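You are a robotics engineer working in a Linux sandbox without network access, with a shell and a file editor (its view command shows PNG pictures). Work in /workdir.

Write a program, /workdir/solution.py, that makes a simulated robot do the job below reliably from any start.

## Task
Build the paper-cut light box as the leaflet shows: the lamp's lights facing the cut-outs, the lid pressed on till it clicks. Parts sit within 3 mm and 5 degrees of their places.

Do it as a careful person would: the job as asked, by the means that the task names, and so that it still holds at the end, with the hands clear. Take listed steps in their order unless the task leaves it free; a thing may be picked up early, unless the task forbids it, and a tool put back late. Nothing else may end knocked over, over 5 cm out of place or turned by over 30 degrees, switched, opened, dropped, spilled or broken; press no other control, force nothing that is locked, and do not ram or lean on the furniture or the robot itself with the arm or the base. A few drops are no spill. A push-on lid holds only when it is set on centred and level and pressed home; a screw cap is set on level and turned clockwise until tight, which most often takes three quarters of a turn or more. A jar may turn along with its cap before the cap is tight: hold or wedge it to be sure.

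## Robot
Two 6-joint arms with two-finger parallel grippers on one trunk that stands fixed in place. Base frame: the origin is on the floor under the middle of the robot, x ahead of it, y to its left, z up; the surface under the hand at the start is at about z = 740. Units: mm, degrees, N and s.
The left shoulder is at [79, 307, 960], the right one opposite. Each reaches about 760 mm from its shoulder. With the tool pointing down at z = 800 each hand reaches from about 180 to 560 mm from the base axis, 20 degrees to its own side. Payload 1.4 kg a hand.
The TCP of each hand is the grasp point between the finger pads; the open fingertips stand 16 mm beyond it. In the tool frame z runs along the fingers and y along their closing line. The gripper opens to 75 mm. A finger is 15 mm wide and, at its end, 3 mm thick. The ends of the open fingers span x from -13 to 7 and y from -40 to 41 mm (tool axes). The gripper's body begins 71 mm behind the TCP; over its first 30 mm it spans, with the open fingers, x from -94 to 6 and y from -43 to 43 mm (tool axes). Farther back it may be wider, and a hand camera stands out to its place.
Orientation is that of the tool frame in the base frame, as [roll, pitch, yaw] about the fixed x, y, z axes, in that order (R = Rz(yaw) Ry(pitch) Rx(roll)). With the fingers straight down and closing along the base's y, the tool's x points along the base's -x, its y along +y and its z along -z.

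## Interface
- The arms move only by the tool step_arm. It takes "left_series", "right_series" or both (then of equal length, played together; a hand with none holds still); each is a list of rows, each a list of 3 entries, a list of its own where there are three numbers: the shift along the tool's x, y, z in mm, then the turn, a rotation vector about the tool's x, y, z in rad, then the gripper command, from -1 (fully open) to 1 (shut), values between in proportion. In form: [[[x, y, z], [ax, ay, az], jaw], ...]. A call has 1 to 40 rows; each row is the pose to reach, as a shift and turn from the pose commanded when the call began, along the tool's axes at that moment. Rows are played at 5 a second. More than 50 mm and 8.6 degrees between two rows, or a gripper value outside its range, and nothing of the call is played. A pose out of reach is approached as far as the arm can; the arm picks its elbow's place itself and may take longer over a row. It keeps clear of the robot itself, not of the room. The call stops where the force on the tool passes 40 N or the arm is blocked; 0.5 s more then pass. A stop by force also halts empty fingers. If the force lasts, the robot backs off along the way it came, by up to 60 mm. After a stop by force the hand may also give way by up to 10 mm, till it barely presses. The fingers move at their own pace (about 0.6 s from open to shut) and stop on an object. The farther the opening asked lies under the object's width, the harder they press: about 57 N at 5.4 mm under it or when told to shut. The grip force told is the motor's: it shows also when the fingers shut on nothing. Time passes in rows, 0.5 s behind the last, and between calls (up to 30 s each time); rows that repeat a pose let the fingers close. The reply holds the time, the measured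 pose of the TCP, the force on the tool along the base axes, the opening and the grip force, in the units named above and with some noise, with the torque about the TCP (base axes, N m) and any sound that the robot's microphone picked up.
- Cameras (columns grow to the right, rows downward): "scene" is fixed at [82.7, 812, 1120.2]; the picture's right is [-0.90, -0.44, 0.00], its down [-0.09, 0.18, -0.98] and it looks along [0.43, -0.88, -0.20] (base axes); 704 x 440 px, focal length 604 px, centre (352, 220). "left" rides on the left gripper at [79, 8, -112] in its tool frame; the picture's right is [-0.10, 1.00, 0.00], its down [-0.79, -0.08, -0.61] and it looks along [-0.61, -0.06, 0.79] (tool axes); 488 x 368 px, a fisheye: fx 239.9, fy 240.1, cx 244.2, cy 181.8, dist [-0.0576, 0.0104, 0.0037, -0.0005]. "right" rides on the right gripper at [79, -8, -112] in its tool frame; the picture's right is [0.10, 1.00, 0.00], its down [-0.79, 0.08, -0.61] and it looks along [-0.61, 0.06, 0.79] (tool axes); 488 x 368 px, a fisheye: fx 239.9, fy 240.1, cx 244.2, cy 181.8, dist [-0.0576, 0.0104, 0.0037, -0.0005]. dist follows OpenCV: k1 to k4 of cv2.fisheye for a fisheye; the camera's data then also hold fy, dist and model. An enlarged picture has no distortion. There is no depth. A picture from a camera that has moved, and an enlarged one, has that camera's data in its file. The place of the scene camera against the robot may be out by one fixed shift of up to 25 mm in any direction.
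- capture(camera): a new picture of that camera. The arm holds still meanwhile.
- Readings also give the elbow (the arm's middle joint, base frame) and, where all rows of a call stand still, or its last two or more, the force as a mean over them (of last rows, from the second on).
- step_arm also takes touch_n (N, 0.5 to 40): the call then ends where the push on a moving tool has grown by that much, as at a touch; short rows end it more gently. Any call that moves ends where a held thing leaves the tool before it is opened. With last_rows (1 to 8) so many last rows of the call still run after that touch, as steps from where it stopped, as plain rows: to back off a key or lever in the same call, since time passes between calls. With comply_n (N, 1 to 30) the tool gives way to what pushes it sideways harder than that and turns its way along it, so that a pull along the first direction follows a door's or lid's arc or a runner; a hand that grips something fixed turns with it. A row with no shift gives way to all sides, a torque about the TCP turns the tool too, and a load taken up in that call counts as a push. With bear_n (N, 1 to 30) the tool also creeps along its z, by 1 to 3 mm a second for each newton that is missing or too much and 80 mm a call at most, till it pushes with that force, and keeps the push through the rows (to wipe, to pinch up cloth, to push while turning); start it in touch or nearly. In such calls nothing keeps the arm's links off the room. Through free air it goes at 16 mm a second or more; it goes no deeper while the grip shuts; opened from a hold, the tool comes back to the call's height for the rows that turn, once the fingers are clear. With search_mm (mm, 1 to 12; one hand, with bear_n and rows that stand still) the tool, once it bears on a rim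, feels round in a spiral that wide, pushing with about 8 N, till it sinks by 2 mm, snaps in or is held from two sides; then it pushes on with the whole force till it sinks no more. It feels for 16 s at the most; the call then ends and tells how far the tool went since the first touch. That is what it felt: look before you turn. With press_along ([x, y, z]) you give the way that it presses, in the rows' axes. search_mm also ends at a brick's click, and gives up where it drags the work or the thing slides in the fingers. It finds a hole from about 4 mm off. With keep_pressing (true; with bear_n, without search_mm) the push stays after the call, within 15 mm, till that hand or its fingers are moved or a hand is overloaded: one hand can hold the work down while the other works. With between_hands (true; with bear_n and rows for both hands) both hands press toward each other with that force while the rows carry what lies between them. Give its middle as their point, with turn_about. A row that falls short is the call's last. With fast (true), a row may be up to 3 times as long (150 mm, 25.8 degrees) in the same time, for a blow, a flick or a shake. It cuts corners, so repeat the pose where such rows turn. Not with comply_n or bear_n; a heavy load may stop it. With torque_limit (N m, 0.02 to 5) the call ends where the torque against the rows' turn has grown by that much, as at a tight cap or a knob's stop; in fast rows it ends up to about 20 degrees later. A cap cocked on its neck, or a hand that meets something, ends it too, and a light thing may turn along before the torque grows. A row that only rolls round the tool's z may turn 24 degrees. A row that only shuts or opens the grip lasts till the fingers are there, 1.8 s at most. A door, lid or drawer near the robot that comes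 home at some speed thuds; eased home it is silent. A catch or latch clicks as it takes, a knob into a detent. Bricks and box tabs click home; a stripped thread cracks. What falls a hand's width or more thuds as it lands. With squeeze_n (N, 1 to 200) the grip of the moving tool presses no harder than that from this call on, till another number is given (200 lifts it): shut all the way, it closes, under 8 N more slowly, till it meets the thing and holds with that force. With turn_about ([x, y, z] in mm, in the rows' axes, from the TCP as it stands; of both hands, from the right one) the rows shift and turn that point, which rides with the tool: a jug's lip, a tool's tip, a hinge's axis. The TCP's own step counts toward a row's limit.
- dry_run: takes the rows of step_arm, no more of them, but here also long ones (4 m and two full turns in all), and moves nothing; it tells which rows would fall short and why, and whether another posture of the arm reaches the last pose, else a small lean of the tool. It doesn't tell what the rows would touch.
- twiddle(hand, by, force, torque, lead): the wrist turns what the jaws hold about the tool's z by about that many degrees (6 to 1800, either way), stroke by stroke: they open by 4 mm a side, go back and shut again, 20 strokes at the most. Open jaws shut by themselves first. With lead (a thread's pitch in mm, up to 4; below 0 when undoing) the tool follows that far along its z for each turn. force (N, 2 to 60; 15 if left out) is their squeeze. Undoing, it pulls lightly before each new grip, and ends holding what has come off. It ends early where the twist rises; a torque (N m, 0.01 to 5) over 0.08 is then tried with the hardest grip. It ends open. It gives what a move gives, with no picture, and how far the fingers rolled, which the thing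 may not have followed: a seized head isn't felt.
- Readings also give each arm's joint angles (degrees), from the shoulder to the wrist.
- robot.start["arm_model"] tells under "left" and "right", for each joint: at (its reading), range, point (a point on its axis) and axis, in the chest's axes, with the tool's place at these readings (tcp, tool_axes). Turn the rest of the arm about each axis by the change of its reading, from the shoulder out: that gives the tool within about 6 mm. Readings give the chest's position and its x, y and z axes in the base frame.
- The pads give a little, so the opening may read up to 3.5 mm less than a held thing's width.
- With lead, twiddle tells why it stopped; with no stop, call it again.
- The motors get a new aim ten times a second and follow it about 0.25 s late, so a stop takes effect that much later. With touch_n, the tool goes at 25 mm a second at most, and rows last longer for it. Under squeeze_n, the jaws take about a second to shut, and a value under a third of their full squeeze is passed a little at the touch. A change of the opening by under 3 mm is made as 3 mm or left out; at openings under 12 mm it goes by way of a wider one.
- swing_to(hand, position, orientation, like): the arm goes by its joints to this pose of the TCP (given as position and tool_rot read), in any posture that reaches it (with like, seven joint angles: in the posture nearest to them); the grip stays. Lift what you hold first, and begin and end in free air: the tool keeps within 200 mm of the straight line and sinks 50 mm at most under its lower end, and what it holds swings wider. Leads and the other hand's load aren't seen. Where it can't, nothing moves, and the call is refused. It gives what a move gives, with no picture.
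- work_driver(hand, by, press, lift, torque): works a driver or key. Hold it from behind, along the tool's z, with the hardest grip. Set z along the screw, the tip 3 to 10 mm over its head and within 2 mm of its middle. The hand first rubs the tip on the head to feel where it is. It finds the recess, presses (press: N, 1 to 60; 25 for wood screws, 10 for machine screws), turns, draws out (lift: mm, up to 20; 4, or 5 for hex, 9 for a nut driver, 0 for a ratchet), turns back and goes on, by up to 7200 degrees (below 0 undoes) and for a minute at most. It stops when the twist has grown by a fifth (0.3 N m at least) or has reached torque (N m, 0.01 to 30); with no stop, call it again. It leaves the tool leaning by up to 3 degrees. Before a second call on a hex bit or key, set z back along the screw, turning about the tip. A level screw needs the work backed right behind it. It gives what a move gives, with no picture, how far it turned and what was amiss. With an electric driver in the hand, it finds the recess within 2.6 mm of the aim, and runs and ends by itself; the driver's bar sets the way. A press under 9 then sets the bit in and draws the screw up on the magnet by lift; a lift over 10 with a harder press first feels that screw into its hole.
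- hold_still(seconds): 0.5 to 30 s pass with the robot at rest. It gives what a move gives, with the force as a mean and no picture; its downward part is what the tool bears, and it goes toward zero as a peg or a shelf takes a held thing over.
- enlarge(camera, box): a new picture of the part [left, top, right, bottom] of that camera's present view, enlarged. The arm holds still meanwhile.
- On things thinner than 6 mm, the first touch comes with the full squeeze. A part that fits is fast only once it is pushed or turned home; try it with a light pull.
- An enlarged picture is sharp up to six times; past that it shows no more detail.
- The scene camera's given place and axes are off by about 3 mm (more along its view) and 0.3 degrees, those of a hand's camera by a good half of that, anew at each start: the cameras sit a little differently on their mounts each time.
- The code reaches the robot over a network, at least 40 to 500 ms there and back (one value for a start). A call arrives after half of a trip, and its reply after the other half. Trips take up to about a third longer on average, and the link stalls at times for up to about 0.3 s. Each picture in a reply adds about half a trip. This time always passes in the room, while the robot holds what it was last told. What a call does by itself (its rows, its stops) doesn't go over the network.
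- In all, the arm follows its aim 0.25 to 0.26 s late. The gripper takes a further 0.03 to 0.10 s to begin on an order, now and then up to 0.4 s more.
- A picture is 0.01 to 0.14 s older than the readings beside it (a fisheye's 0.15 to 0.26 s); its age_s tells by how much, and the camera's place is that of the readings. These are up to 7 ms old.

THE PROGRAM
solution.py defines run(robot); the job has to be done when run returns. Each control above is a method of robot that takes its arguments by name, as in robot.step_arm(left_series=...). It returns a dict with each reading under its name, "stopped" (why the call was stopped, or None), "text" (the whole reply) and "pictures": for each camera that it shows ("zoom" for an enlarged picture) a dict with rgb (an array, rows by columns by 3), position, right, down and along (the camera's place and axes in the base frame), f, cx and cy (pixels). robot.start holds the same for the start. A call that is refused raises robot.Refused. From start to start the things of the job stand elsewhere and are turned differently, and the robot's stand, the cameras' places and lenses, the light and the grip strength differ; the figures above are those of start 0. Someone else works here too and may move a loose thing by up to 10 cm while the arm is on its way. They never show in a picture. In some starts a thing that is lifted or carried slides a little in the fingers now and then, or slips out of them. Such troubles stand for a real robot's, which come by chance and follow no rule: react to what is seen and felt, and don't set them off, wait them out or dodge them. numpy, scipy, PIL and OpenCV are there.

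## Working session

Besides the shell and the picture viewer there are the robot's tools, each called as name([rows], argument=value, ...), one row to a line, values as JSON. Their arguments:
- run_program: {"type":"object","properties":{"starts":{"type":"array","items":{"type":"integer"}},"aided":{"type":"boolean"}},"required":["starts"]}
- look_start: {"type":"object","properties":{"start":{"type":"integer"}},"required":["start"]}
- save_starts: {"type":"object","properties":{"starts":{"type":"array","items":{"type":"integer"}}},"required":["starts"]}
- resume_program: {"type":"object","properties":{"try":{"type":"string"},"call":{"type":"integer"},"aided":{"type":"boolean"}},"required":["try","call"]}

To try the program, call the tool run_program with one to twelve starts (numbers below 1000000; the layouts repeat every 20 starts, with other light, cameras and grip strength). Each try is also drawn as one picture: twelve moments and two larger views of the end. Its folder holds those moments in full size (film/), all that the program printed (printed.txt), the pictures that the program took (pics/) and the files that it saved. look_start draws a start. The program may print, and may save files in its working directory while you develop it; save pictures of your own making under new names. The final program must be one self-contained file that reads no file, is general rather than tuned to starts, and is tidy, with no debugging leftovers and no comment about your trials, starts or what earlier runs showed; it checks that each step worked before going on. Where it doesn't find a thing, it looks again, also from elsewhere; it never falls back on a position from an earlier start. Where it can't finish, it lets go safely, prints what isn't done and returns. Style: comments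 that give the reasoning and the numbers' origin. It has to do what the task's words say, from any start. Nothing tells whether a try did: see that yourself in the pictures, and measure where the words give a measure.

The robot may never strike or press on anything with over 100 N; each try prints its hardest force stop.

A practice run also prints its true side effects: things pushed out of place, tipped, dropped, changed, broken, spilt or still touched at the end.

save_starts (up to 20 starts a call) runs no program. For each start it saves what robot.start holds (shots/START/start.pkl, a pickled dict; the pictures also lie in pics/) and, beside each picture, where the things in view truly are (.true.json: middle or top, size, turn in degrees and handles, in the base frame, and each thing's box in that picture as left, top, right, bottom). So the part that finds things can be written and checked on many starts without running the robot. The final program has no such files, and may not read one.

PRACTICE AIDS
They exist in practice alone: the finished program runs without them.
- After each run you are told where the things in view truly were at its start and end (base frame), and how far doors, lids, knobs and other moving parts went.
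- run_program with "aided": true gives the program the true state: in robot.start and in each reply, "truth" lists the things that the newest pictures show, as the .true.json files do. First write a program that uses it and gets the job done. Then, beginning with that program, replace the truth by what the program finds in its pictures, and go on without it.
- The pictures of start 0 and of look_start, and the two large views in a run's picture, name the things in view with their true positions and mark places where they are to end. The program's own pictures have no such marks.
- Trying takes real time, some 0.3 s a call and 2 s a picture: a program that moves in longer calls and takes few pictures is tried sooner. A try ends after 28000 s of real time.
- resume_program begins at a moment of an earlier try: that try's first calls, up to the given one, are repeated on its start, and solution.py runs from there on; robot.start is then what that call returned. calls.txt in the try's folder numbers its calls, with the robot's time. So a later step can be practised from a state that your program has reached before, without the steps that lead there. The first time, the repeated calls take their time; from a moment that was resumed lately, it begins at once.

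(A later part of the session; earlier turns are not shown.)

```bash
cd /workdir && cat src/c_arm.py src/d_world.py
```

```text
# -------------------------------------------------------------------------------- arm control

FRICTION = np.array([.38, 1.3, .85, .9, .9, .65])   # degrees by which a joint trails its aim,
SCATTER = np.array([.08, .2, .3, .24, .14, .13])    # and how that varies from move to move
STIFFNESS = np.array([80, 80, 80, 25, 10, 10.])     # N m/rad, roughly, from the force readings
LEVERS = np.array([9, 9, 7, 5, 4, 3.])              # mm that the hand sweeps for each degree


def allowed(aim):
    """A joint aim that the robot can take: within the ranges, and short of a straight elbow."""
    return np.clip(aim, LOWEST - [0, 0, 6, 0, 0, 0] + .3, HIGHEST - .3)


class Goal:
    """A tool pose, judged at probe points that ride on the tool, with a tolerance (mm) along
    each axis of a reference pose."""

    def __init__(self, tool, probes, reference, tolerance):
        self.tool, self.probes = tool, probes
        self.scale = reference[:3, :3] / tolerance

    def errors(self, tools):
        miss = (moved(tools, self.probes) - moved(self.tool, self.probes)) @ self.scale
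        return miss.reshape(miss.shape[:-2] + (-1,))

    def miss(self, arm):
        """The worst error, in tolerances."""
        return abs(self.errors(arm.pose)).max()


class Arm(Body):
    """One arm. As a Body, its pose is the best knowledge of where the tool truly is."""

    def __init__(self, world, name, side):
        super().__init__(name, None, np.eye(4))
        self.world, self.side, self.opening = world, side, 75.
        start = world.robot.start
        self.offsets = np.zeros(6)     # true joint angles less the read ones
        self.slip = np.eye(4)          # what the offsets leave unexplained near the last look
        self.stations = []             # pairs of read joint angles and seen tool pose
        self.seen_at = np.full(6, np.inf)              # the joint angles at the last look
        self.note(start)
        picture = start['pictures'][name]
        axes = np.c_[picture['right'], picture['down'], picture['along']]
        camera = pose(picture['position'], Rotation.from_matrix(axes).as_matrix())
        self.mount = inv(chain(side, self.q)[0]) @ camera
        self.aim = self.q
        # A joint rests at aim - sag - way * friction. Both are learned with a Kalman filter.
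        self.trail = np.c_[np.zeros(6), FRICTION]
        self.doubt = np.tile(np.diag([.1, .04]), (6, 1, 1))

    @property
    def camera(self):
        return self.pose @ self.mount

    @property
    def load(self):
        return next((body for body in self.world.bodies if body.parent is self), None)

    def tool_at(self, q):
        return inv(self.world.board_pose) @ chain(self.side, q + self.offsets)[0] @ self.slip

    def joints_at(self, T):
        return joints_for(self.side, self.world.board_pose @ T @ inv(self.slip)) - self.offsets

    def trust(self):
        """Keeps what a look has shown of the tool's pose, for the moves near it."""
        self.slip = np.eye(4)
        self.slip = inv(self.tool_at(self.q)) @ self.place

    def balls(self, q, opening=None, tool=None, loaded=False):
        """Centres and radii of balls that fill the arm at joint angles q: 12 for the links, then
        the gripper's, then points on its load."""
        centres, radii = link_balls(chain(self.side, q + self.offsets)[1])
        hand = gripper_balls(self.side, self.width if opening is None else opening)
        if loaded and self.load:
            shape = self.load.shape
            rim = moved(self.load.place, np.r_[shape.corners, shape.points[::7]])
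            hand = np.r_[hand, np.c_[rim, np.zeros(len(rim))]]
        tool = self.tool_at(q) if tool is None else tool
        return (np.concatenate([moved(inv(self.world.board_pose), centres),
                                moved(tool, hand[:, :3])], -2), np.r_[radii, hand[:, 3]])

    def note(self, reply):
        """Takes over a reply's readings. The tool's pose sharpens the rounded joint angles."""
        q = np.delete(reply[self.name + '_joint angles'], 2)
        R = Rotation.from_euler('xyz', reply[self.name + '_tool_rot'], degrees=True).as_matrix()
        tools = chain(self.side, q + np.r_[np.zeros((1, 6)), np.eye(6) * .1])[0]
        noise = np.array([.15] * 3 + [.07] * 3)
        jacobian = (gap(tools[0], tools[1:]) / .1 / noise).T
        miss = gap(tools[0], pose(reply[self.name + '_position'], R)) / noise
        self.q = q + np.linalg.solve(jacobian.T @ jacobian + np.eye(6) / .07 ** 2,
                                     jacobian.T @ miss)
        self.width = reply[self.name + '_gripper_width']
        self.place = self.tool_at(self.q)

    def send(self, aims, **options):
        """Plays joint aims as rows. A stop leaves the robot's own aim unknown, near the hand."""
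        rows = [self.aim]
        for aim in aims:               # a row may go 50 mm and 8.6 degrees
            step = gap(*chain(self.side, [rows[-1], aim])[0])
            count = 1 + int(max(norm(step[:3]) / 45, norm(step[3:]) / 7.8))
            rows += list(np.linspace(rows[-1], aim, count + 1)[1:])
        for first in range(1, len(rows), 40):
            batch = rows[first:first + 40]
            series = [[step[:3].tolist(), np.radians(step[3:]).tolist(), 1 - self.opening / 37.5]
                      for step in gap(chain(self.side, self.aim)[0], chain(self.side, batch)[0])]
            reply = self.world.call('step_arm', **{self.name + '_series': series}, **options)
            self.aim = batch[-1]
            if reply['stopped']:
                self.aim = self.q
                self.doubt[:, 0, 0] += .5
                break
        return reply

    def follow(self, path, free=True, **options):
        """Moves through joint angles, leading each joint by its friction. The last row takes
        the lead off again, because a joint that is left under strain creeps and jumps.

        free says that nothing is touched, so that what the joints trail by can be learned.
        """
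        start, at, way, aims = self.q, self.q, np.zeros(6), []
        sag, friction = self.trail.T
        for q in path:
            moving = abs(q - at) > np.where(np.sign(q - at) == way, .01, .1)
            way, at = np.where(moving, np.sign(q - at), way), np.where(moving, q, at)
            aims.append(allowed(at + sag + way * friction))
        reply = self.send(aims + aims[-1:] * 2 + [allowed(at + sag)], **options)
        # Both change with the posture, the sag more so.
        self.doubt += np.diag([.002, .0006]) * (.5 + min(abs(self.q - start).max(), 40))
        if free and not reply['stopped']:
            for j in np.flatnonzero(way):
                row = np.array([1, way[j]])
                gain = self.doubt[j] @ row / (row @ self.doubt[j] @ row + SCATTER[j] ** 2)
                self.trail[j] += gain * (aims[-1][j] - self.q[j] - row @ self.trail[j])
                self.doubt[j] -= np.outer(gain, row @ self.doubt[j])
            self.trail[:, 1] = np.clip(self.trail[:, 1], .5 * FRICTION, 1.8 * FRICTION)
        return reply

    def sweep(self, corners):
        """Goes from joint angles to joint angles, easing in and out of each leg."""
        path, at = [], self.q
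        for corner in corners:
            # 50 mm by the levers is well inside a row's limits of 50 mm and 8.6 degrees.
            count = 2 + int(max(abs(corner - at) @ LEVERS / 50, abs(corner - at).sum() / 7) * 1.5)
            share = np.arange(1, count + 1) / count
            path += list(at + np.outer(share * share * (3 - 2 * share), corner - at))
            at = corner
        return self.follow(path)

    def glide(self, T, step=8, **options):
        """Moves the tool along a straight line."""
        way = gap(self.pose, T)
        count = 1 + int(max(norm(way[:3]) / step, norm(way[3:]) / 2))
        path = self.joints_at(self.pose @ twist(np.outer(np.arange(1, count + 1) / count, way)))
        if leeway(path).min() < -4 or abs(np.diff(np.r_[[self.q], path], axis=0)).max() > 25:
            raise Trouble(f'the {self.name} arm cannot reach along its line')
        return self.follow(path, **options)

    def settle(self, goal, rounds=6):
        """Creeps to a pose. Each joint that moves adds its scatter while the others stick fast,
        so each round moves only the set of joints that promises the smallest error."""
        for _ in range(rounds):
            errors = goal.errors(self.tool_at(self.q + np.r_[np.zeros((1, 6)), np.eye(6) * .1]))
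            error, jacobian = errors[0], (errors[1:] - errors[0]).T / .1
            if abs(error).max() < 1:
                return
            choices = []
            for chosen in grid(*[(0, 1)] * 6)[1:]:
                active = jacobian * chosen
                step = -np.linalg.solve(active.T @ active + .1 * np.eye(6), active.T @ error)
                step = np.clip(self.q + step, LOWEST - [0, 0, 3, 0, 0, 0], HIGHEST) - self.q
                step *= abs(step) > .1
                choices.append((norm(error + active @ step) ** 2 + norm(active * SCATTER) ** 2 / 2
                                + .1 * step @ step + 1000 * (not step.any()), step))
            step = min(choices, key=lambda choice: choice[0])[1]
            count = 1 + int(abs(step).sum() / 3)
            self.follow(self.q + np.outer(np.arange(1, count + 1) / count, step))

    def descent(self, q, point):
        """The joints' change that lowers a point on the tool by 1 mm, with the shoulder alone."""
        heights = moved(self.tool_at(q + np.outer([0, 1], [0, 1, 0, 0, 0, 0])), [point])[:, 0, 2]
        return np.array([0, 1, 0, 0, 0, 0]) / (heights[0] - heights[1])

    def press(self, rest, newtons):
        """Pushes straight down on what the tool rests on at these joint angles.

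        A lower pose as the aim would also bend the soft wrist and shove the work aside, so each
        joint's aim is led by just the torque that it has to give.
        """
        heights = self.tool_at(rest + np.r_[np.zeros((1, 6)), np.eye(6)])[:, 2, 3]
        lead = np.degrees(newtons * np.degrees(heights[0] - heights[1:]) / 1000 / STIFFNESS)
        aim = allowed(rest + lead + self.trail[:, 0] + np.clip(lead, -1, 1) * self.trail[:, 1])
        count = 2 + int(abs(aim - self.aim).sum() / 3)
        return self.send([*np.linspace(self.aim, aim, count)[1:], aim, aim])

    def grip(self, opening):
        """Works the fingers and returns the opening that they come to."""
        self.opening = opening
        self.send([self.aim] * 5)      # a second: they take 0.6 s and may start 0.4 s late
        return self.width

    def shoot(self):
        return Shot(self, self.world.call('capture', camera=self.name)['pictures'][self.name])

    def enlarge(self, whole, focus):
        """A list with an enlargement that holds the focus points, if they are in view."""
        pixels = whole.project(focus)
        pixels = pixels[whole.shows(pixels)]
        if len(pixels) < 2:
            return []
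        size = np.array(whole.rgb.shape[1::-1])
        half = np.clip(np.ptp(pixels, axis=0).max() / 2 + 12, 45, 120)
        middle = np.clip((pixels.min(0) + pixels.max(0)) / 2, half, size - half)
        reply = self.world.call('enlarge', camera=self.name,
                                box=np.r_[middle - half, middle + half].tolist())
        return [Shot(self, reply['pictures']['zoom'])]


# ------------------------------------------------------------------- the scene and ways through it

MAT_HEIGHT = 748                       # the table's top plus the board's 8 mm; refined by the looks
SPARE = 25                             # mm kept free around a travelling arm
HAND_SLACK = [8, 8, 8, 2, 2, 2]
STANDING = [4, 4, .01, .01, .01, 2]    # the slacks of a thing on the mat: seen from afar,
NUDGED = [1.5, 1.5, .01, .01, .01, .7]             # touched since it was seen closely,
AT_REST = [.2, .2, .01, .01, .01, .1]              # and left alone


def block_distance(points, T, hull):
    """Signed distance of points from a block."""
    beyond = abs(moved(inv(T), points) - hull.mean(0)) - np.ptp(hull, axis=0) / 2
    return norm(np.maximum(beyond, 0), axis=-1) + np.minimum(beyond.max(-1), 0)


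def ball_distance(a, a_radii, b, b_radii):
    """The least distance between two sets of balls."""
    squares = ((a * a).sum(-1)[..., None] + (b * b).sum(-1)[..., None, :]
               - 2 * a @ np.swapaxes(b, -1, -2))
    return (np.sqrt(np.maximum(squares, 0)) - a_radii[:, None] - b_radii).min((-1, -2))


class World:
    """The robot, the bodies that it has found, and what keeps the arms off them."""

    def __init__(self, robot):
        self.robot, self.bodies = robot, []
        self.random = np.random.default_rng(0)
        self.board_pose = pose([450, 0, MAT_HEIGHT])   # only a frame to work in till it is found
        self.arms = [Arm(self, 'left', 1), Arm(self, 'right', -1)]

    def other(self, arm):
        return self.arms[arm is self.arms[0]]

    def call(self, control, **arguments):
        reply = getattr(self.robot, control)(**arguments)
        if 'left_position' in reply:
            for arm in self.arms:
                arm.note(reply)
                part = arm.load
                if part and arm.width < part.shape.thickness / 5:
                    part.attach(None)
                    raise Dropped(f'the {part.name} slipped out of the fingers')
        return reply

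    def hidden(self, eye, points, arms=None):
        covered = np.zeros(len(points), bool)
        for body in self.bodies:
            back = inv(body.pose)
            covered |= behind_blocks(moved(back, [eye])[0], moved(back, points), body.shape.blocks)
        for arm in self.arms if arms is None else arms:
            covered |= behind_balls(eye, points, *arm.balls(arm.q, tool=arm.pose))
        return covered

    def calibrate(self, arms):
        """Explains all looks so far by one pose of the board and constant joint offsets."""
        for arm in arms:
            arm.stations = [s for s in arm.stations if abs(s[0] - arm.q).max() > 8][-11:]
            arm.stations.append((arm.q, arm.pose))
        origin = pose([*self.board_pose[:2, 3], MAT_HEIGHT])

        def misses(values):
            # The board lies level; the readings are some degrees off; posture adds 0.5 degrees.
            parts = [values / np.r_[200, 200, 4, .3, .3, 20, [1.5] * 12]]
            for arm, offsets in zip(self.arms, values[6:].reshape(2, 6)):
                if arm.stations:
                    q, seen = map(np.array, zip(*arm.stations))
                    miss = gap(chain(arm.side, q + offsets)[0], origin @ twist(values[:6]) @ seen)
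                    parts.append((miss / [2.5, 2.5, 2.5, .5, .5, .5]).ravel())
            return np.concatenate(parts)

        guess = np.r_[gap(origin, self.board_pose), self.arms[0].offsets, self.arms[1].offsets]
        values = least_squares(misses, guess, loss='soft_l1', f_scale=2, max_nfev=15).x
        self.board_pose = origin @ twist(values[:6])
        for arm, offsets in zip(self.arms, values[6:].reshape(2, 6)):
            arm.offsets = offsets
            arm.trust()

    def move_board(self, shift):
        """Notes that the board, with all that stands on it, has moved by this much."""
        self.board_pose = self.board_pose @ shift
        for arm in self.arms:
            arm.stations = [(q, inv(shift) @ seen) for q, seen in arm.stations]
            arm.place = inv(shift) @ arm.place

    def obstacles(self, ignore):
        to_board = inv(self.board_pose)
        blocks = [(np.eye(4), [(-2000, -2000, -100), (2000, 2000, 0)]),
                  # the leaflet leans back from just behind the board; a wall stands to the right
                  (pose([MAT[0], 0, -8], turn(1, 28)), [(0, -330, 0), (200, 330, 305)]),
                  (np.eye(4), [(-2000, -900, 0), (2000, -650, 2000)]),
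                  # the robot's own plate and mast
                  (to_board, [(-76, -425, 815), (163, 425, 872)]),
                  (to_board, [(-60, -50, 872), (60, 50, 2000)])]
        blocks += [(pose([x, y, 0]), [(-12, -51, 0), (12, 51, HOLDER_HEIGHT)]) for x, y in HOLDERS]
        blocks += [(pose([*LAMP_HOLDER, 0]), [(-19, -69, 0), (19, 69, HOLDER_HEIGHT)])]
        blocks += [(body.pose, body.shape.hull) for body in self.bodies[1:]
                   if body not in ignore and not isinstance(body.parent, Arm)]
        return [(T, np.array(hull, float)) for T, hull in blocks]

    def clearance(self, arm, q, opening=None, ignore=(), alone=False):
        """mm of free space round an arm and its load, for rows of joint angles.

        Bodies in ignore don't count, nor does the other arm if alone is set.
        """
        centres, radii = arm.balls(q, opening, loaded=arm.load not in ignore)
        free = np.full(len(q), np.inf)
        for T, hull in self.obstacles(ignore):
            free = np.minimum(free, (block_distance(centres, T, hull) - radii).min(-1))
        upper, hand = slice(0, 6), slice(12, None)
        free = np.minimum(free, ball_distance(centres[:, upper], radii[upper],
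                                              centres[:, hand], radii[hand]))
        if not alone:
            other = self.other(arm)
            free = np.minimum(free, ball_distance(
                centres, radii, *other.balls(other.q, loaded=other.load not in ignore)))
        return free

    def route(self, arm, goal, counts=(60, 250)):
        """Joint angles to pass on the way to a goal, from a roadmap that is checked as needed."""
        ends = np.array([arm.q, goal])
        room = self.clearance(arm, ends)

        def passable(q):
            # Next to the two ends, where it may be tight, the room needed grows with the way.
            away = abs(q[:, None] - ends) @ LEVERS
            needed = np.minimum(SPARE, (room - 1.5 + .06 * away).min(1))
            return (self.clearance(arm, q) >= needed) & (leeway(q) > min(0, *leeway(ends)) - 1)

        def link_is_free(a, b):
            count = 3 + int(abs(b - a) @ LEVERS / 20)
            return passable(a + np.outer(np.linspace(0, 1, count), b - a)).all()

        if link_is_free(*ends):
            return [goal]
        tools = arm.tool_at(ends)
        escapes = np.concatenate([arm.joints_at(backed(raised(tools, up), back))
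                                  for up, back in grid((0, 15, 40, 80), (0, 25, 60))[1:]])
        for count in counts:
            between = arm.q + np.outer(self.random.uniform(-.1, 1.1, count), goal - arm.q)
            spread = self.random.normal(size=(count, 6)) * self.random.uniform(3, 25, (count, 1))
            nodes = np.r_[escapes, between + spread]
            nodes = np.r_[ends, nodes[passable(nodes)]]
            lengths = norm((nodes[:, None] - nodes) * LEVERS, axis=-1) + 20
            checked = set()
            for _ in range(600):
                distance, previous = dijkstra(lengths, indices=1, return_predecessors=True)
                if np.isinf(distance[0]):
                    break
                path = [0]
                while path[-1] != 1:
                    path.append(previous[path[-1]])
                for a, b in set(zip(path, path[1:])) - checked:
                    checked.add((a, b))
                    if not link_is_free(nodes[a], nodes[b]):
                        lengths[a, b] = lengths[b, a] = np.inf
                        break
                else:
                    return list(nodes[path[1:]])
        return None

    def travel(self, arm, goal):
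        """Takes an arm through free air to joint angles; the other one makes way if it must."""
        other = self.other(arm)
        crowded = self.clearance(arm, goal[None])[0] < min(
            SPARE, self.clearance(arm, goal[None], alone=True)[0])
        if crowded and other.load is None:
            self.park(other)
        for _ in range(3):
            corners = self.route(arm, goal)
            if corners is None and other.load is None:
                self.park(other)
            elif corners is not None and not arm.sweep(corners)['stopped']:
                return
        raise Trouble(f'the {arm.name} arm finds no free way')

    def go(self, arm, T):
        """Travels to a tool pose. What the last look taught holds only near where it was made."""
        if abs(arm.joints_at(T) - arm.q).max() > 15:
            arm.slip = np.eye(4)
        self.travel(arm, np.clip(arm.joints_at(T), LOWEST, HIGHEST))

    def park(self, arm):
        """Draws an arm back to its own side, high over the board's end."""
        goal = np.array([-10., -15, 85, 60, 90, 0])
        if abs(goal - arm.q).max() > 3:
            corners = self.route(arm, goal)
            if corners is None or arm.sweep(corners)['stopped']:
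                raise Trouble(f'the {arm.name} arm cannot draw back')
            arm.slip = np.eye(4)

    def viewpoints(self, arm, targets, merit, distances):
        """Joint angles from which an arm's camera sees most of the target points, best first.

        merit rates directions from the targets to the camera; about 1 is worth a quarter of them.
        """
        count, draw = 6000, self.random
        outward = unit(draw.normal(size=(count, 3)) * [1, 1, .5] + [0, 0, .8])
        distance = draw.uniform(*distances, count)
        # The fingers point roughly at the targets: beside them lies the picture's free half.
        ahead = unit(-outward + .2 * draw.normal(size=(count, 3)))
        across = unit(np.cross(ahead, draw.normal(size=(count, 3))))
        R = np.stack([np.cross(across, ahead), across, ahead], -1)
        eyes = targets.mean(0) + outward * distance[:, None]
        tools = pose(eyes - R @ arm.mount[:3, 3], R)
        q = arm.joints_at(tools)
        cost = distance / 200 + abs(q - arm.q) @ LEVERS / 1500 - merit(outward)
        order = [k for k in np.argsort(cost) if leeway(q[k]) > 6][:300]
        order = np.array(order, int)[self.clearance(arm, q[order]) > SPARE + 15][:50]
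        gripper = gripper_balls(arm.side, arm.width)
        for k in order:
            seen = ~self.hidden(eyes[k], targets, [self.other(arm)])
            local = moved(inv(tools[k]), targets)
            seen &= ~behind_balls(arm.mount[:3, 3], local, gripper[:, :3], gripper[:, 3] + 5)
            rays = unit(moved(inv(arm.mount), local))
            seen &= (rays[:, 2] > .7) & (abs(rays[:, 1]) < .62)     # well inside the picture
            cost[k] -= 4 * seen.mean()
        return q[order[cost[order].argsort()]]

    def watch(self, arm, targets, merit=lambda outward: outward[:, 2], distances=(190, 330)):
        """Takes an arm's camera to the best place to look from that it finds a way to."""
        arm.slip = np.eye(4)
        for goal in self.viewpoints(arm, targets, merit, distances)[:12]:
            corners = self.route(arm, goal, counts=(60,))
            if corners is not None and not arm.sweep(corners)['stopped']:
                return
        raise Trouble(f'the {arm.name} camera finds no place to look from')
```

```bash
cd /workdir && cat src/e_scene.py src/f_plan.py
```

```text
# ------------------------------------------------------------------------------ finding the kit

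# The leaflet's order, from the window backward, with each cut-out's tones against the grey mat:
# lightness, red over blue and green over the other two, as Shot reckons them.
CUT_OUTS = {'snowman': (.1, 0, 0), 'fir tree': (-.7, -.3, .4), 'village': (-.7, 1.1, -.55),
            'mountain': (-.35, -.7, .3), 'night sky': (-.8, -1, -.1)}
SURE, LIKELY = .5, .35                 # shares of a body's edges that pictures have to confirm


class Scene(World):
    """Finds the kit and keeps track of it."""

    def __init__(self, robot):
        super().__init__(robot)
        self.board = Body('board', board_shape(), pose())
        self.frame = Body('frame', frame_shape(), pose([*FRAME_MARK, 0]))
        self.cards = [Body('cut-out', card_shape(), pose([x, y, 0])) for x, y in HOLDERS]
        self.lamp = Body('lamp', lamp_shape(), pose([*LAMP_HOLDER, 0]))
        self.lid = Body('lid', lid_shape(), pose())

    def find_board(self):
        """Looks from both sides, and from other places if that shows no board."""
        kit = [self.board, self.frame, self.lamp, *self.cards]
        for x, y, pitch in ((330, 190, 15), (380, 230, 28), (290, 260, 5)):
            self.bodies = []
            for arm in self.arms:
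                R = turn(2, -15 * arm.side) @ turn(1, -pitch) @ DOWN
                self.go(arm, inv(self.board_pose) @ pose([x, y * arm.side, 1000 + 2 * pitch], R))
            shots, supports = [arm.shoot() for arm in self.arms], []
            self.bodies = kit
            for shot in shots:
                fit = Fit(self, [shot], {shot.arm: [100, 100, 15, 4, 4, 8]})
                fit.sweep_table(shot)
                fit.aim_camera(shot, 3)
                supports.append(fit.support(self.board))
            # Each camera puts the board somewhere in the base frame; the two have to agree.
            boards = [chain(arm.side, arm.q)[0] @ inv(arm.pose) for arm in self.arms]
            if min(supports) > SURE and norm(gap(*boards)[:3]) < 80:
                self.board_pose = pose([*boards[0][:2, 3], MAT_HEIGHT])
                self.calibrate(self.arms)
                return
            for arm in self.arms:
                arm.place = arm.tool_at(arm.q)
        raise Trouble('the board with the kit is not to be seen')

    def look(self, arms, part=None, slack=None, focus=None):
        """Fits these hands' cameras, the frame and the bodies in slack to new pictures.

        The frame and the given part are searched for if they aren't where they should be.
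        """
        shots = [arm.shoot() for arm in arms]
        for shot in shots:
            arm = shot.arm
            fit = Fit(self, [shot], {arm: HAND_SLACK})
            fit.refine()
            if abs(arm.q - arm.seen_at).max() > 10 or fit.support(self.board) < SURE:
                fit.restore(fit.expected)
                fit.aim_camera(shot, 7 if len(arm.stations) < 3 else 4)
            arm.seen_at = arm.q
        zooms = [] if focus is None else [z for s in shots for z in s.arm.enlarge(s, focus)]
        slack = {**dict.fromkeys(arms, HAND_SLACK), self.frame: AT_REST, **(slack or {})}
        fit = Fit(self, shots + zooms, slack)
        fit.refine((4, 3, 2, 2))
        for body in (self.frame, part):
            if body and fit.support(body) < SURE and self.search_near(body, shots, fit):
                fit = Fit(self, shots + zooms, slack)
                fit.refine((4, 3, 2, 2))
        if zooms:                      # rows of like edges allow false fits: start anew nearby
            for arm in arms:
                about = pose(focus.mean(0))
                places = about @ twist(self.random.normal(size=(3, 6))) @ inv(about) @ arm.place
                fit.best_of([{arm: place} for place in places], (8, 6, 4, 3, 2, 2))
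            if part.parent in arms:
                fit.seek(part, (12, 12, 12, 0, 0, 0), [1.5] * 6, movers=(part, part.parent),
                         shots=[shot for shot in fit.shots if shot.arm is not part.parent])
        # Only a view that holds enough of the standing kit tells where a hand is on the board.
        self.calibrate([arm for arm in arms if fit.anchors[arm] > 60])
        return fit

    def search_near(self, body, shots, fit):
        """Searches a body wherever it can have got to. Says whether anything was changed."""
        if body.parent is None and body in (self.frame, self.lid):
            return fit.seen[body] > 40 and self.search_mat(body, shots)
        if body.parent is self.frame:                  # it may hang anywhere in its slot
            Fit(self, shots, {body: [1, 1, 30, 1, .3, .3]}).seek(
                body, (0, 0, 60, 0, 0, 0), [2] * 6)
        elif body.parent in [shot.arm for shot in shots]:          # it may slide in the fingers
            Fit(self, shots, {body: [4, 10, 10, 12, 4, 2]}).seek(
                body, (15, 0, 15, 0, 28, 0), (2.5, 1, 2.5, 1, 2, 1), inv(body.place))
        else:
            Fit(self, shots[:1], fit.slack).shift_camera(shots[0], body)
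        return True

    def search_mat(self, body, shots):
        """Searches these pictures for a thing that stands loose near where it was."""
        fit = Fit(self, shots, {body: [100, 100, .01, .01, .01, 90]})
        fit.seek(body, (120, 160, 0, 0, 0, 90), (5, 5, 1, 1, 1, 5))
        if fit.support(body) > SURE and fit.seen[body] > 30:
            return True
        fit.restore(fit.expected)
        return False

    def find_loose(self, body):
        """Looks for the lid or the frame from new places."""
        around = body.pose[:3, 3] + grid(span(100, 50), span(140, 70), [30])
        for arm in [arm for arm in self.arms if arm.load is None] * 2:
            self.watch(arm, around, distances=(280, 400))
            if self.search_mat(body, self.look([arm]).shots):
                return
        raise Trouble(f'the {body.name} is not to be seen')

    def tones_of(self, shot, points):
        """The median tones at those of the points that a picture shows, or None."""
        pixels = shot.project(points)
        seen = shot.shows(pixels) & ~self.hidden(shot.arm.camera[:3, 3], points)
        return np.median(shot.sample(pixels)[seen], axis=0) if seen.sum() >= 5 else None

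    def name_cards(self, shots):
        """Tells the cut-outs apart by their colours, and sorts them into the leaflet's order."""
        bare = grid(span(140, 20), span(340, 20), [.5])
        band = grid((-1.1, 1.1), span(60, 5), (89, 95))
        tones = []
        for card in self.cards:
            views = [(self.tones_of(shot, moved(card.pose, band)), self.tones_of(shot, bare))
                     for shot in shots]
            views = [a - b for a, b in views if a is not None and b is not None]
            if not views:
                return False
            tones.append(np.mean(views, axis=0))
        wanted = np.array(list(CUT_OUTS.values()))
        order = min(itertools.permutations(range(5)),
                    key=lambda order: norm(np.array(tones)[list(order)] - wanted))
        self.cards = [self.cards[k] for k in order]
        for card, name in zip(self.cards, CUT_OUTS):
            card.name = name
        return True

    def survey(self):
        """Finds the board, then the cut-outs and the lid from the front."""
        self.find_board()
        front = grid((-130, -20), span(280, 40), (0, 90))
        for _ in range(3):
            for arm in self.arms:
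                self.watch(arm, front[front[:, 1] * arm.side > -130],
                           lambda outward: outward[:, 2] - outward[:, 0], distances=(320, 420))
            fit = self.look(self.arms, slack={self.frame: NUDGED})
            if fit.support(self.board) > SURE and self.name_cards(fit.shots):
                break
        else:
            raise Trouble('the cut-outs are not to be seen')
        self.lid.place = pose([-80, 0, 0])             # the search starts amid the free mat
        self.bodies.append(self.lid)
        if not self.search_mat(self.lid, fit.shots):
            self.find_loose(self.lid)


# ------------------------------------------------------------------------------ choosing grips
# A grip is the tool's pose in the frame of the part. Costs are in points: one is worth 8 mm
# more of a slide into the slot.

APPROACH, LIFT, HOVER = 35, 30, RIM + 18


def panel_grips(shape):
    """Ways to pinch a panel by the faces of its solid top or side band, and their costs.

    All are square to the faces: a holder leaves a panel only 2.5 degrees of play.
    """
    _, half_wide, high = shape.hull[1]
    side, lean, along, depth = grid((-1, 1), span(88, 4), span(60, 10), (4, 9, 14)).T
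    R = turn(0, lean) @ turn(2, 90 * side) @ DOWN
    grips = pose(np.c_[0 * along, along, high - depth] - R @ [0, 0, 16], R)
    pad = grid(np.arange(-43, 7, 2), [0], np.arange(-19, 16, 2))
    pad = pad[pad[:, 0] > pad[:, 2] - 21]              # a finger's face is a triangle
    _, y, z = np.moveaxis(abs(moved(grips, pad)), -1, 0)
    area = 4 * ((y < half_wide) & (z < high) & ((z > high - 16) | (y > half_wide - 13))).sum(1)
    balls = gripper_balls(0, shape.thickness + 14)
    room = block_distance(moved(grips, balls[:, :3]), pose(), shape.hull) - balls[:, 3]
    # The last ball is the camera, which would see nothing else from right beside the panel.
    good = (room[:, balls[:, 2] < -40].min(1) > 6) & (room[:, -1] > 30) & (area > 200)
    return grips[good], 500 / area[good] + abs(grips[good, 1, 3]) / 60


def board_grip(side):
    """The grip on the outer blocks of the front holder on an arm's side. Leaning out by 32
    degrees, the gripper passes both the cut-out that stands there and the mat by 10 mm."""
    R = turn(0, -32 * side) @ turn(2, 90 * side) @ DOWN
    return pose([HOLDERS[1][0], side * (HOLDERS[1][1] + 45), 15] - R @ [0, 0, 8], R)


def release_heights(part, frame, grips):
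    """How high in the frame a panel has to be let go. The fingers stay over the rim: between
    two cut-outs they would have no room to open."""
    balls = gripper_balls(0, part.shape.thickness + 14)
    centres, heights = moved(grips, balls[:, :3]), np.arange(FLOOR, 80, 2)
    room = np.array([(block_distance(centres + [0, 0, height], pose(), frame.shape.hull)
                      - balls[:, 3]).min(1) for height in heights])
    release = heights[np.minimum((room < 4).sum(0), len(heights) - 1)]
    # A camera that hangs below the fingers has to stay over the holders.
    return np.maximum(release, HOLDER_HEIGHT + 12 - (centres[..., 2] - balls[:, 3]).min(1))


def strain(room):
    """A cost for little leeway in the joints; under 4 degrees is too little to correct in."""
    return np.where(room < 4, np.inf, np.maximum(18 - room, 0) ** 2 / 20)


class Planner(Scene):
    """Chooses the arm and the grip for each part."""

    def seated(self):
        return [body for body in self.bodies if body.parent is self.frame]

    def seat_pose(self, part, height):
        """A part's pose over its place. The lid fits both ways round; the nearer is taken."""
        if part is self.lid:
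            facing = self.frame.pose[:3, 0] @ part.pose[:3, 0]
            return raised(self.frame.pose @ pose(R=turn(2, 0 if facing > 0 else 180)), height)
        x = LAMP_BAY if part is self.lamp else SLOTS[self.cards.index(part)]
        return raised(self.frame.pose @ pose([x, 0, 0]), height)

    def pose_cost(self, arm, tools, opening, ignore):
        """For each sequence of tool poses: the strain, or infinity if it is too tight there."""
        q = arm.joints_at(np.array(tools))
        cost = strain(leeway(q).min(0))
        for row in q:
            able = np.isfinite(cost)
            room = self.clearance(arm, row[able], opening, ignore, alone=True)
            cost[able] += np.where(room < 8, np.inf, np.maximum(25 - room, 0) / 8)
        return cost

    def plan(self, part):
        """The arm and the grip that serve best both for taking a part and for seating it."""
        if part is self.lid:           # the fingers close level and lean only as the reach needs
            heading, lean = grid(np.arange(0, 360, 10), span(50, 5)).T
            R = turn(2, heading) @ turn(1, lean) @ DOWN
            grips = pose([0, 0, KNOB_MIDDLE] - R @ [-2.5, 0, 6], R)
            holding, release = abs(lean) / 8, np.full(len(grips), RIM - 15)
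        else:
            grips, holding = panel_grips(part.shape)
            release = release_heights(part, self.frame, grips)
        taking = [part.pose @ raised(grips, height) for height in (0, APPROACH)]
        seating = [self.seat_pose(part, height) @ grips for height in (HOVER, release)]
        thickness, box = part.shape.thickness, (part, self.frame, *self.seated())
        costs = np.array([holding + release / 8
                          + self.pose_cost(arm, taking, thickness + 38, (part,))
                          + self.pose_cost(arm, seating, thickness + 16, box) for arm in self.arms])
        if np.isinf(costs.min()):
            raise Trouble(f'the {part.name} is out of reach')
        side, best = np.unravel_index(costs.argmin(), costs.shape)
        return self.arms[side], grips[best]
```

```bash
cd /workdir && cat src/g_job.py && cat dev.py wrapper.py t21.py t30.py build.sh edit.py
```

```text
# ------------------------------------------------------------------------------------ the job

IN_HOLDER = [.3, 1, .1, .1, 1, .2]     # slacks of a panel: it has 0.8 mm of play in its holder,
IN_HAND = [1.5, 4, 4, 3, 1, 1]         # may turn and slide between the pads,
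IN_SLOT = [1, 1, 3, 1, .3, .3]         # and is guided in the frame
LID_IN_HAND = [2, 2, 2, 3, 3, 3]

# By the arms' lengths, the back holders can be gripped square only while the board's middle is
# under 440 mm from the robot. A board farther off is drawn nearer for the work.
FARTHEST, HANDY = 440, 420

# A gate is where a part's underside has to be in line: the height to start from, the gate's own,
# how far to keep toward the window there, and the height to end at. The lamp has only 1 mm of
# play to the back wall, so it passes the rim farther forward and is lined up again inside.
CARD_GATES = [(RIM + 5, RIB_TOP - 3, 0, RIB_TOP - 7)]
LAMP_GATES = [(RIM + 5, RIM, 1.2, RIM - 4.5), (RIM - 4, RIB_TOP - 1, 0, RIB_TOP - 7)]
LID_GATES = [(RIM + 5, RIM - 1, 0, RIM - 4.5)]


class Job(Planner):
    """Builds the box."""

    def close_in(self, arm, part, grip, slack):
        """Lowers the open fingers round a part, correcting by the hand's own camera.

        Says whether the part was there.
        """
        arm.opening = part.shape.thickness + 36
        self.go(arm, part.pose @ raised(grip, APPROACH))
        for height in (15, 0, 0):
            expected = part.pose
            fit = self.look([arm], part, slack)
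            if fit.support(part) < LIKELY - .1 or norm(gap(expected, part.pose)[:3]) > 15:
                arm.glide(raised(arm.pose, APPROACH))
                return False
            tool = part.pose @ raised(grip, height)
            if norm(gap(arm.pose, tool)[:3]) > 8:
                arm.glide(tool)
            # Across the fingers it has to be right, along them less so.
            probes = np.array([[0, 0, 10], [-45, 0, -10], [0, 0, -45]])
            arm.settle(Goal(tool, probes, tool, [2, 1.2, 2]), 3)
        return True

    def clasp(self, arm, part):
        """Shuts the fingers and checks that they stop flat on the part; the pads give a little."""
        thickness = part.shape.thickness
        if not thickness / 5 < arm.grip(0) < 1.15 * thickness:
            self.release(arm, thickness + 36)
            raise Trouble(f'the fingers missed the {part.name}')

    def release(self, arm, opening, height=APPROACH):
        if arm.load:
            arm.load.attach(None)
        arm.grip(opening)
        arm.glide(raised(arm.pose, height), free=False)

    def slide_board(self, place):
        """Slides the board to a distance from the robot, with a hand on each front holder."""
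        distance = place - self.board_pose[0, 3]
        for arm in self.arms:
            if not self.close_in(arm, self.board, board_grip(arm.side), {}):
                raise Trouble('the holders are not to be seen')
            self.clasp(arm, self.board)
        starts = np.array([arm.pose for arm in self.arms])
        # The hands take turns. A step of 15 mm turns the board by less than 2 degrees.
        for done in np.linspace(0, distance, 2 + int(abs(distance) / 15))[1:]:
            for arm, start in zip(self.arms, starts):
                arm.glide(pose([done, 0, 0]) @ start, step=4, free=False)
        before, after = starts[:, :3, 3], np.array([arm.pose[:3, 3] for arm in self.arms])
        left, right = (after - before) * [1, 1, 0]
        yaw = np.degrees((right[0] - left[0]) / norm(before[0] - before[1]))
        self.move_board(pose(before.mean(0) + (left + right) / 2, turn(2, yaw)) @ pose(-before.mean(0)))
        for arm in self.arms:
            self.release(arm, self.board.shape.thickness + 36)
        fit = self.look(self.arms, slack={self.frame: NUDGED})
        if fit.support(self.board) < SURE or abs(place - self.board_pose[0, 3]) > 20:
            raise Trouble('the board did not slide as far as it should')

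    def take(self, part):
        """Lifts a panel from its holder, or the lid from the mat."""
        for _ in range(4):
            arm, grip = self.plan(part)
            expected = part.pose
            if self.close_in(arm, part, grip, {part: STANDING if part is self.lid else IN_HOLDER}):
                break
            if part is self.lid and norm(gap(expected, part.pose)[:3]) < 15:
                self.find_loose(part)
        else:
            raise Trouble(f'the {part.name} is not seen where it stood')
        self.clasp(arm, part)
        self.home = part.pose
        part.attach(arm)
        arm.doubt[1:4, 0, 0] += .1     # its weight adds to the sag
        if part is not self.lid:       # the flat pads bring a panel square between them
            across = part.place[:3, 0]
            R = Rotation.align_vectors([0, np.sign(across[1]), 0], across)[0].as_matrix()
            part.place = pose(R=R) @ part.place
            part.place[1, 3] = 0
        arm.glide(raised(arm.pose, LIFT), step=4, free=False)

    def put_back(self, part):
        """Sets a held part down where it was taken."""
        arm = part.parent
        if part.pose[2, 3] < HOVER - 5 and norm(gap(self.home, part.pose)[:2]) > 20:
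            arm.glide(raised(arm.pose, HOVER - part.pose[2, 3]), step=4, free=False)
        self.go(arm, raised(self.home, LIFT) @ inv(part.place))
        for _ in range(2):
            self.look([arm], part, {part: IN_HAND})
            arm.settle(self.carrying(part, tool=raised(self.home, 23) @ inv(part.place)))
        arm.glide(self.home @ inv(part.place), step=3, free=False)
        self.release(arm, part.shape.thickness + 36)

    def carrying(self, part, height=None, tolerance=1, tool=None):
        """The goal that holds a part over its place, judged at its lower corners and aloft."""
        marks = np.r_[part.shape.corners[::2], [.5 * part.shape.hull[1] * [0, 0, 1]]]
        tool = self.seat_pose(part, height) @ inv(part.place) if tool is None else tool
        return Goal(tool, moved(part.place, marks), self.frame.pose, tolerance)

    def mouth(self, part):
        """Points round the rim where a part goes in."""
        width = max(8, part.shape.hull[1, 0])
        return moved(self.seat_pose(part, RIM), grid((-width, width), span(68, 34), [1]))

    def measure(self, part, closely=False):
        """Looks with both hands at a part and the frame. Says whether both were made out."""
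        slack = LID_IN_HAND if part is self.lid else IN_HAND if part.parent in self.arms else IN_SLOT
        focus = np.r_[self.mouth(part), moved(part.pose, .7 * part.shape.corners)]
        fit = self.look(self.arms, part, {part: slack, self.frame: NUDGED}, focus if closely else None)
        return min(fit.support(part), fit.support(self.frame)) > LIKELY

    def bring_over(self, part):
        """Carries a part over its place, with the other hand looking on from a slant."""
        arm = part.parent
        for _ in range(4):
            if self.carrying(part, HOVER, 8).miss(arm) > 1:
                self.go(arm, self.carrying(part, HOVER).tool)
            targets = np.r_[self.mouth(part), moved(part.pose, part.shape.points[::12]),
                            moved(self.frame.pose, grid((-49, 49), span(78, 39), [RIM + 1]))]
            self.watch(self.other(arm), targets,
                       lambda way: -6 * (abs(way[:, 0]) - .65) ** 2 - 7 * (way[:, 2] - .52) ** 2)
            if self.measure(part, closely=True) and self.carrying(part, HOVER, 25).miss(arm) < 1:
                return
        raise Trouble(f'the {part.name} is not seen over the frame')

    def poised(self, part, start, gate, forward):
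        """The goal from which the shoulder alone lowers a part exactly through a gate's height."""
        arm = part.parent
        q = arm.joints_at(pose([-forward, 0, 0]) @ self.carrying(part, gate).tool)
        tool = arm.tool_at(q - (start - gate) * arm.descent(q, part.place[:3, 3]))
        return self.carrying(part, start, [.8, .6 if part is self.lamp else 1, 2], tool)

    def line_up(self, part, *way):
        """Corrects a part's place till a new look finds it within a third of what is caught."""
        arm = part.parent
        if self.poised(part, *way).miss(arm) > 4:
            arm.glide(self.poised(part, *way).tool, step=4)
        for leniency in (1.2, 1.3, 1.5, 1.7, 1.9, 2.2):
            arm.settle(self.poised(part, *way), 8)
            if self.poised(part, *way).miss(arm) > 5:  # it must be resting on something
                return False
            if self.measure(part, closely=True) and self.poised(part, *way).miss(arm) < leniency:
                return True
        return False

    def dip(self, part, gate, end):
        """Lowers a part by the shoulder alone, which hardly scatters sideways and pushes with
        a few newtons only. Says whether the part's underside got through the gate."""
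        arm = part.parent
        for extra in (0, 0, 2, 4):     # the slots' chamfers need a little push
            above = part.pose[2, 3] - end
            if above > 1.2 + extra / 3:
                step = (above + extra) * arm.descent(arm.q, part.place[:3, 3])
                arm.follow(arm.q + np.outer([.25, .5, .75, 1], step), free=False)
        return moved(part.pose, part.shape.corners[::2])[:, 2].max() < max(gate, end + 3)

    def enter(self, part):
        """Takes a part through its gates. Says whether it got through all."""
        gates = LID_GATES if part is self.lid else LAMP_GATES if part is self.lamp else CARD_GATES
        return all(self.line_up(part, start, gate, forward) and self.dip(part, gate, end)
                   for start, gate, forward, end in gates)

    def slide_down(self, part):
        """Lowers a panel in its slot in stages. Says whether it went on, and not astray."""
        arm = part.parent
        release = release_heights(part, self.frame, inv(part.place)[None])[0]
        for height in sorted({max(75, release), release}, reverse=True):
            arm.glide(self.carrying(part, height).tool, step=4, free=False)
            if not self.measure(part) or self.carrying(part, height, [5, 6, 8]).miss(arm) > 1:
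                return False
        return True

    def press_lid(self, lid):
        """Presses the lid, whose lip is in the rim, ever harder. Says whether it clicked."""
        arm = lid.parent
        self.measure(lid)
        if self.carrying(lid, RIM - 4, [3, 3, 3]).miss(arm) > 1:
            return False
        rest, heard = arm.q, ''
        for newtons in range(3, 34, 3):                # push fits take 6 to 30 N
            reply = arm.press(rest, newtons)
            heard += reply['text']
            if 'snap' in heard or reply['stopped']:
                break
        return 'snap' in heard + arm.press(arm.q, 0)['text']

    def is_home(self, part):
        """Looks whether a part sits within 3 mm and 5 degrees of its place in the frame."""
        height = RIM - LID_LIP if part is self.lid else FLOOR
        if not self.measure(part, closely=True):
            return False
        error = gap(self.seat_pose(part, height), part.pose)
        return norm(error[:3]) < 3 and norm(error[3:]) < 5

    def fit(self, part):
        """Takes a part, brings it into the frame and lets go of it there."""
        if part.parent is None:
            self.take(part)
        arm, finish = part.parent, self.press_lid if part is self.lid else self.slide_down
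        for _ in range(6):
            self.bring_over(part)
            if self.enter(part) and finish(part):
                break
            arm.glide(raised(arm.pose, HOVER - part.pose[2, 3]), step=4, free=False)
        else:
            raise Trouble(f'the {part.name} does not go into its place')
        part.attach(self.frame)
        if part is self.lid:
            self.release(arm, part.shape.thickness + 30)
        else:
            self.release(arm, part.shape.thickness + 13, 25)
            part.place = inv(self.frame.pose) @ self.seat_pose(part, FLOOR)
        if not self.is_home(part):
            print('NOT HOME', part.name)

    def build(self):
        self.survey()
        place = self.board_pose[0, 3]
        if place > FARTHEST:
            self.slide_board(HANDY)
        for part in [*self.cards, self.lamp, self.lid]:
            self.fit(part)
        if place > FARTHEST:
            self.slide_board(place - 5)                # the leaflet stands right behind it
        for arm in self.arms:
            self.park(arm)


def run(robot):
    try:
        Job(robot).build()
    except (Trouble, robot.Refused) as trouble:
        print('Not finished:', trouble)
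import sys,time,pickle,os; sys.path.insert(0,'/workdir')
import lightbox as lb
from lightbox import *
from mont import mont
np.set_printoptions(precision=2,suppress=True,linewidth=200)
def overlay(fit,shot,s=1):
    im=cv2.resize(shot.rgb[...,::-1],None,fx=s,fy=s,interpolation=cv2.INTER_CUBIC)
    for v in fit.visible([shot]):
        f,n,off,st,sh=fit.match(v,2)
        for a,w,o in zip(shot.project(moved(v[1].pose,v[2])),st,off):
            cv2.circle(im,tuple(((a+.5)*s).astype(int)),1 if s>1 else 0,(0,255,0) if w>.3 and abs(o)<shot.zoom**.6 else (0,0,255),-1)
    return im
def desc(G): return f'th {np.degrees(np.arctan2(G[1,2],-G[2,2])):.1f} cam {"top" if G[2,0]>0 else "low"} tcp {G[:3,3].round(1)}'
class Replay:
    class Refused(Exception): pass
        s.log=pickle.load(open(path,'rb')); s.start=s.log[0][2]; s.i=0
    def __getattr__(s,n):
        def f(**k):
            s.i+=1
            if s.i>=len(s.log) or s.log[s.i][0]!=n: raise EOFError(f'replay ends at {s.i} {n}')
            o=dict(s.log[s.i][2])
            if 'pictures' in o: o['pictures']={c:{**p,'rgb':cv2.imdecode(p['png'],1)} if 'png' in p else p for c,p in o['pictures'].items()}
            return o
        return f
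class Rec:
    def __init__(s,r): s.r=r; s.start=r.start; s.log=[('start',{},r.start)]; s.Refused=r.Refused; s.i=0
    def __getattr__(s,n):
        def f(**k):
            o=getattr(s.r,n)(**k); s.i+=1
            c=dict(o)
            if c.get('pictures'): c['pictures']={a:{**{x:y for x,y in p.items() if x!='rgb'},'png':cv2.imencode('.png',p['rgb'])[1]} for a,p in o['pictures'].items()}
            s.log.append((n,k,c))
            if o.get('stopped'): print('   STOPPED',s.i,o['stopped'])
            for l in o.get('text','').split('\n'):
                if any(w in l.lower() for w in('sound','click','thud','heard','short','note')): print('   TEXT',s.i,l)
            return o
        return f
def instrument(j,rec,folder='.'):
    n=[0]; os.makedirs(folder+'/fits',exist_ok=True); t0=time.time()
    def wrap(o,name,after=None,before=None):
        g=getattr(o,name,None)
        if g is None: return
        def f(*a,**k):
            if before: before(*a,**k)
            r=g(*a,**k)
            if after: after(r,*a,**k)
            return r
        setattr(o,name,f)
    def looked(f,arms,part=None,slack=None,focus=None):
        n[0]+=1
        ims=[overlay(f,s) for s in f.shots]
        cv2.imwrite(f'{folder}/fits/{n[0]:03d}.jpg',np.hstack([np.pad(i,((0,488-i.shape[0]),(0,488-i.shape[1]),(0,0))) for i in ims]),[cv2.IMWRITE_JPEG_QUALITY,88])
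        s=f'   [{n[0]} c{rec.i}] '+''.join(a.name[0] for a in arms)+f' brd {f.support(j.board):.2f} frm {f.support(j.frame):.2f} {gap(pose(),j.frame.pose)[[0,1,5]].round(1)} anc {[int(f.anchors[a]) for a in arms]}'
        if part and part is not j.board:
            s+=f' part {f.support(part):.2f}/{f.seen[part]:.0f}'
            if len(arms)==2: s+=f' seat {gap(j.seat_pose(part,0),part.pose).round(1)}'
            else: s+=f' at {gap(pose(),part.pose).round(1)}'
            h=part.parent if part.parent in arms else arms[0] if len(arms)==1 else None
            if h: G=inv(part.pose)@h.pose; s+=f' {desc(G)} n {np.degrees(G[0,[0,2]]).round(1)} w {h.width}'
        print(s)
    wrap(j,'look',looked)
    wrap(j,'search_near',before=lambda b,*a:print('    search',b.name,f'{a[1].support(b):.2f}'))
    wrap(j,'search_mat',lambda r,b,*a:print('    mat',b.name,r,gap(pose(),b.pose).round(1)))
    wrap(j,'plan',lambda r,p:print(f'== {p.name} t={time.time()-t0:.0f} c{rec.i}',r[0].name,desc(r[1])))
    wrap(j,'slide_board',lambda r,p:print('board',gap(pose(),j.board_pose)),before=lambda p:print(f'== slide to {p:.0f} c{rec.i}'))
    wrap(j,'move_board',lambda r,s:print('  board moved',gap(pose(),s)))
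    wrap(j,'survey',lambda r:print('board',gap(pose(),j.board_pose),[(c.name,c.pose[:2,3]) for c in j.cards]))
    for m in ('line_up','dip','slide_down','press_lid','close_in'): wrap(j,m,lambda r,*a,m=m:None if r else print('  FAIL',m))
    wrap(j,'dip',lambda r,p,*a:print('  dip',gap(j.seat_pose(p,0),p.pose).round(1),f'c{rec.i}'))
    for a in j.arms:
        c0=[0]
        wrap(a,'settle',lambda r,g,*x,a=a,c0=c0:print(f'    settle {c0[1]:.1f}->{g.miss(a):.1f} in {rec.i-c0[0]}',a.trail.T.round(1).tolist() if g.miss(a)>1 else ''),before=lambda g,*x,a=a,c0=c0:c0.__setitem__(slice(None),[rec.i,g.miss(a)]))
        wrap(a,'grip',lambda r,o,a=a:print('  grip',a.name,o,'->',r,f'c{rec.i}'))
        wrap(a,'press',lambda r,q,nw,a=a:print('  press',nw,r.get(a.name+'_mean force'),(a.q-q).round(1)))
    wrap(j,'route',lambda r,a,*x,**k:None if r else print('  no route',a.name))
def state(run,n):
    j,f,part=pickle.load(open(f'{run}/states/{n:03d}.pkl','rb'))
    for s in f.shots: s.tones=s.tones.astype(np.float32)
    return j,f,part
import sys; sys.path.insert(0,'/workdir')
from dev import *
import traceback
def run(robot):
    r=Rec(robot); j=Job(r); t=time.time(); instrument(j,r)
    try: j.build()
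    except Exception: print(traceback.format_exc())
    pickle.dump(r.log,open('log.pkl','wb')); print('time',time.time()-t,'calls',r.i)
# replay a run and keep the state after each look
from dev import *
import copy
run=sys.argv[1]; r=Replay(run+'/log.pkl'); j=Job(r); os.makedirs(run+'/states',exist_ok=True); n=[0]
look=j.look
def keep(arms,part=None,slack=None,focus=None):
    f=look(arms,part,slack,focus); n[0]+=1
    j.robot=None; del j.look
    for s in f.shots: s.maps={}
    T=[s.tones for s in f.shots]
    for s in f.shots: s.tones=s.tones.astype(np.float16)
    pickle.dump((j,f,part),open(f'{run}/states/{n[0]:03d}.pkl','wb'))
    for s,t in zip(f.shots,T): s.tones=t
    j.robot=r; j.look=keep
    return f
j.look=keep
try: j.build()
except Exception as e: print(e)
print(n)
from dev import *
for run,ns in (('runs/016_start0',(48,49,50,51,52,53,56,60,63,65,69)),('runs/016_start29',(5,6,13,48,50,56,57))):
  for n in ns:
    j,f,part=state(run,n); h=part.parent
    if h not in j.arms or len(f.shots)<4: continue
    if part.name=='lamp': part.shape=lamp_shape()
    def show(t,f):
        G=inv(part.pose)@h.pose
        print(n,t,f'{f.support(part):.2f}/{f.seen[part]:.0f} anc {f.anchors[h]:.0f}',gap(j.seat_pose(part,0),part.pose).round(1),desc(G),np.degrees(G[0,[0,2]]).round(1))
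    g=Fit(j,f.shots,f.slack); g.refine((4,3,2,2)); show('old',g); t=time.time()
    g.seek(part, (12, 12, 12, 0, 0, 0), [1.5] * 6, movers=(part, part.parent), shots=[shot for shot in g.shots if shot.arm is not part.parent])
    show(f'{time.time()-t:.1f}',g)
#!/bin/sh
cat /workdir/src/[a-z]_*.py > /workdir/lightbox.py
def sub(f,a,b):
    f='/workdir/src/'+[n for n in __import__('os').listdir('/workdir/src') if n.startswith(f+'_')][0]
    s=open(f).read(); assert s.count(a)==1,(f,a,s.count(a)); open(f,'w').write(s.replace(a,b))
```

```bash
cd /workdir && ./build.sh && cp -r src src_old4 && ls runs | tail -20 && (time python t21.py runs/017_start101 > /tmp/a.txt 2>&1 & time python t21.py runs/017_start119 > /tmp/b.txt 2>&1; wait) 2>&1 | tail; cat /tmp/a.txt /tmp/b.txt; df -h /workdir | tail -1
```

```text
015_start12
015_start3
016_start0
016_start12
016_start15
016_start29
016_start3
016_start46
017_start100
017_start101
017_start103
017_start104
017_start106
017_start107
017_start110
017_start114
017_start115
017_start116
017_start117
017_start119

real	2m17.426s
user	2m14.124s
sys	0m1.153s

real	5m28.979s
user	7m39.639s
sys	0m3.544s
the snowman is not seen over the frame
[17]
[78]
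/dev/vda        252G  5.0G   77G   7% /
```

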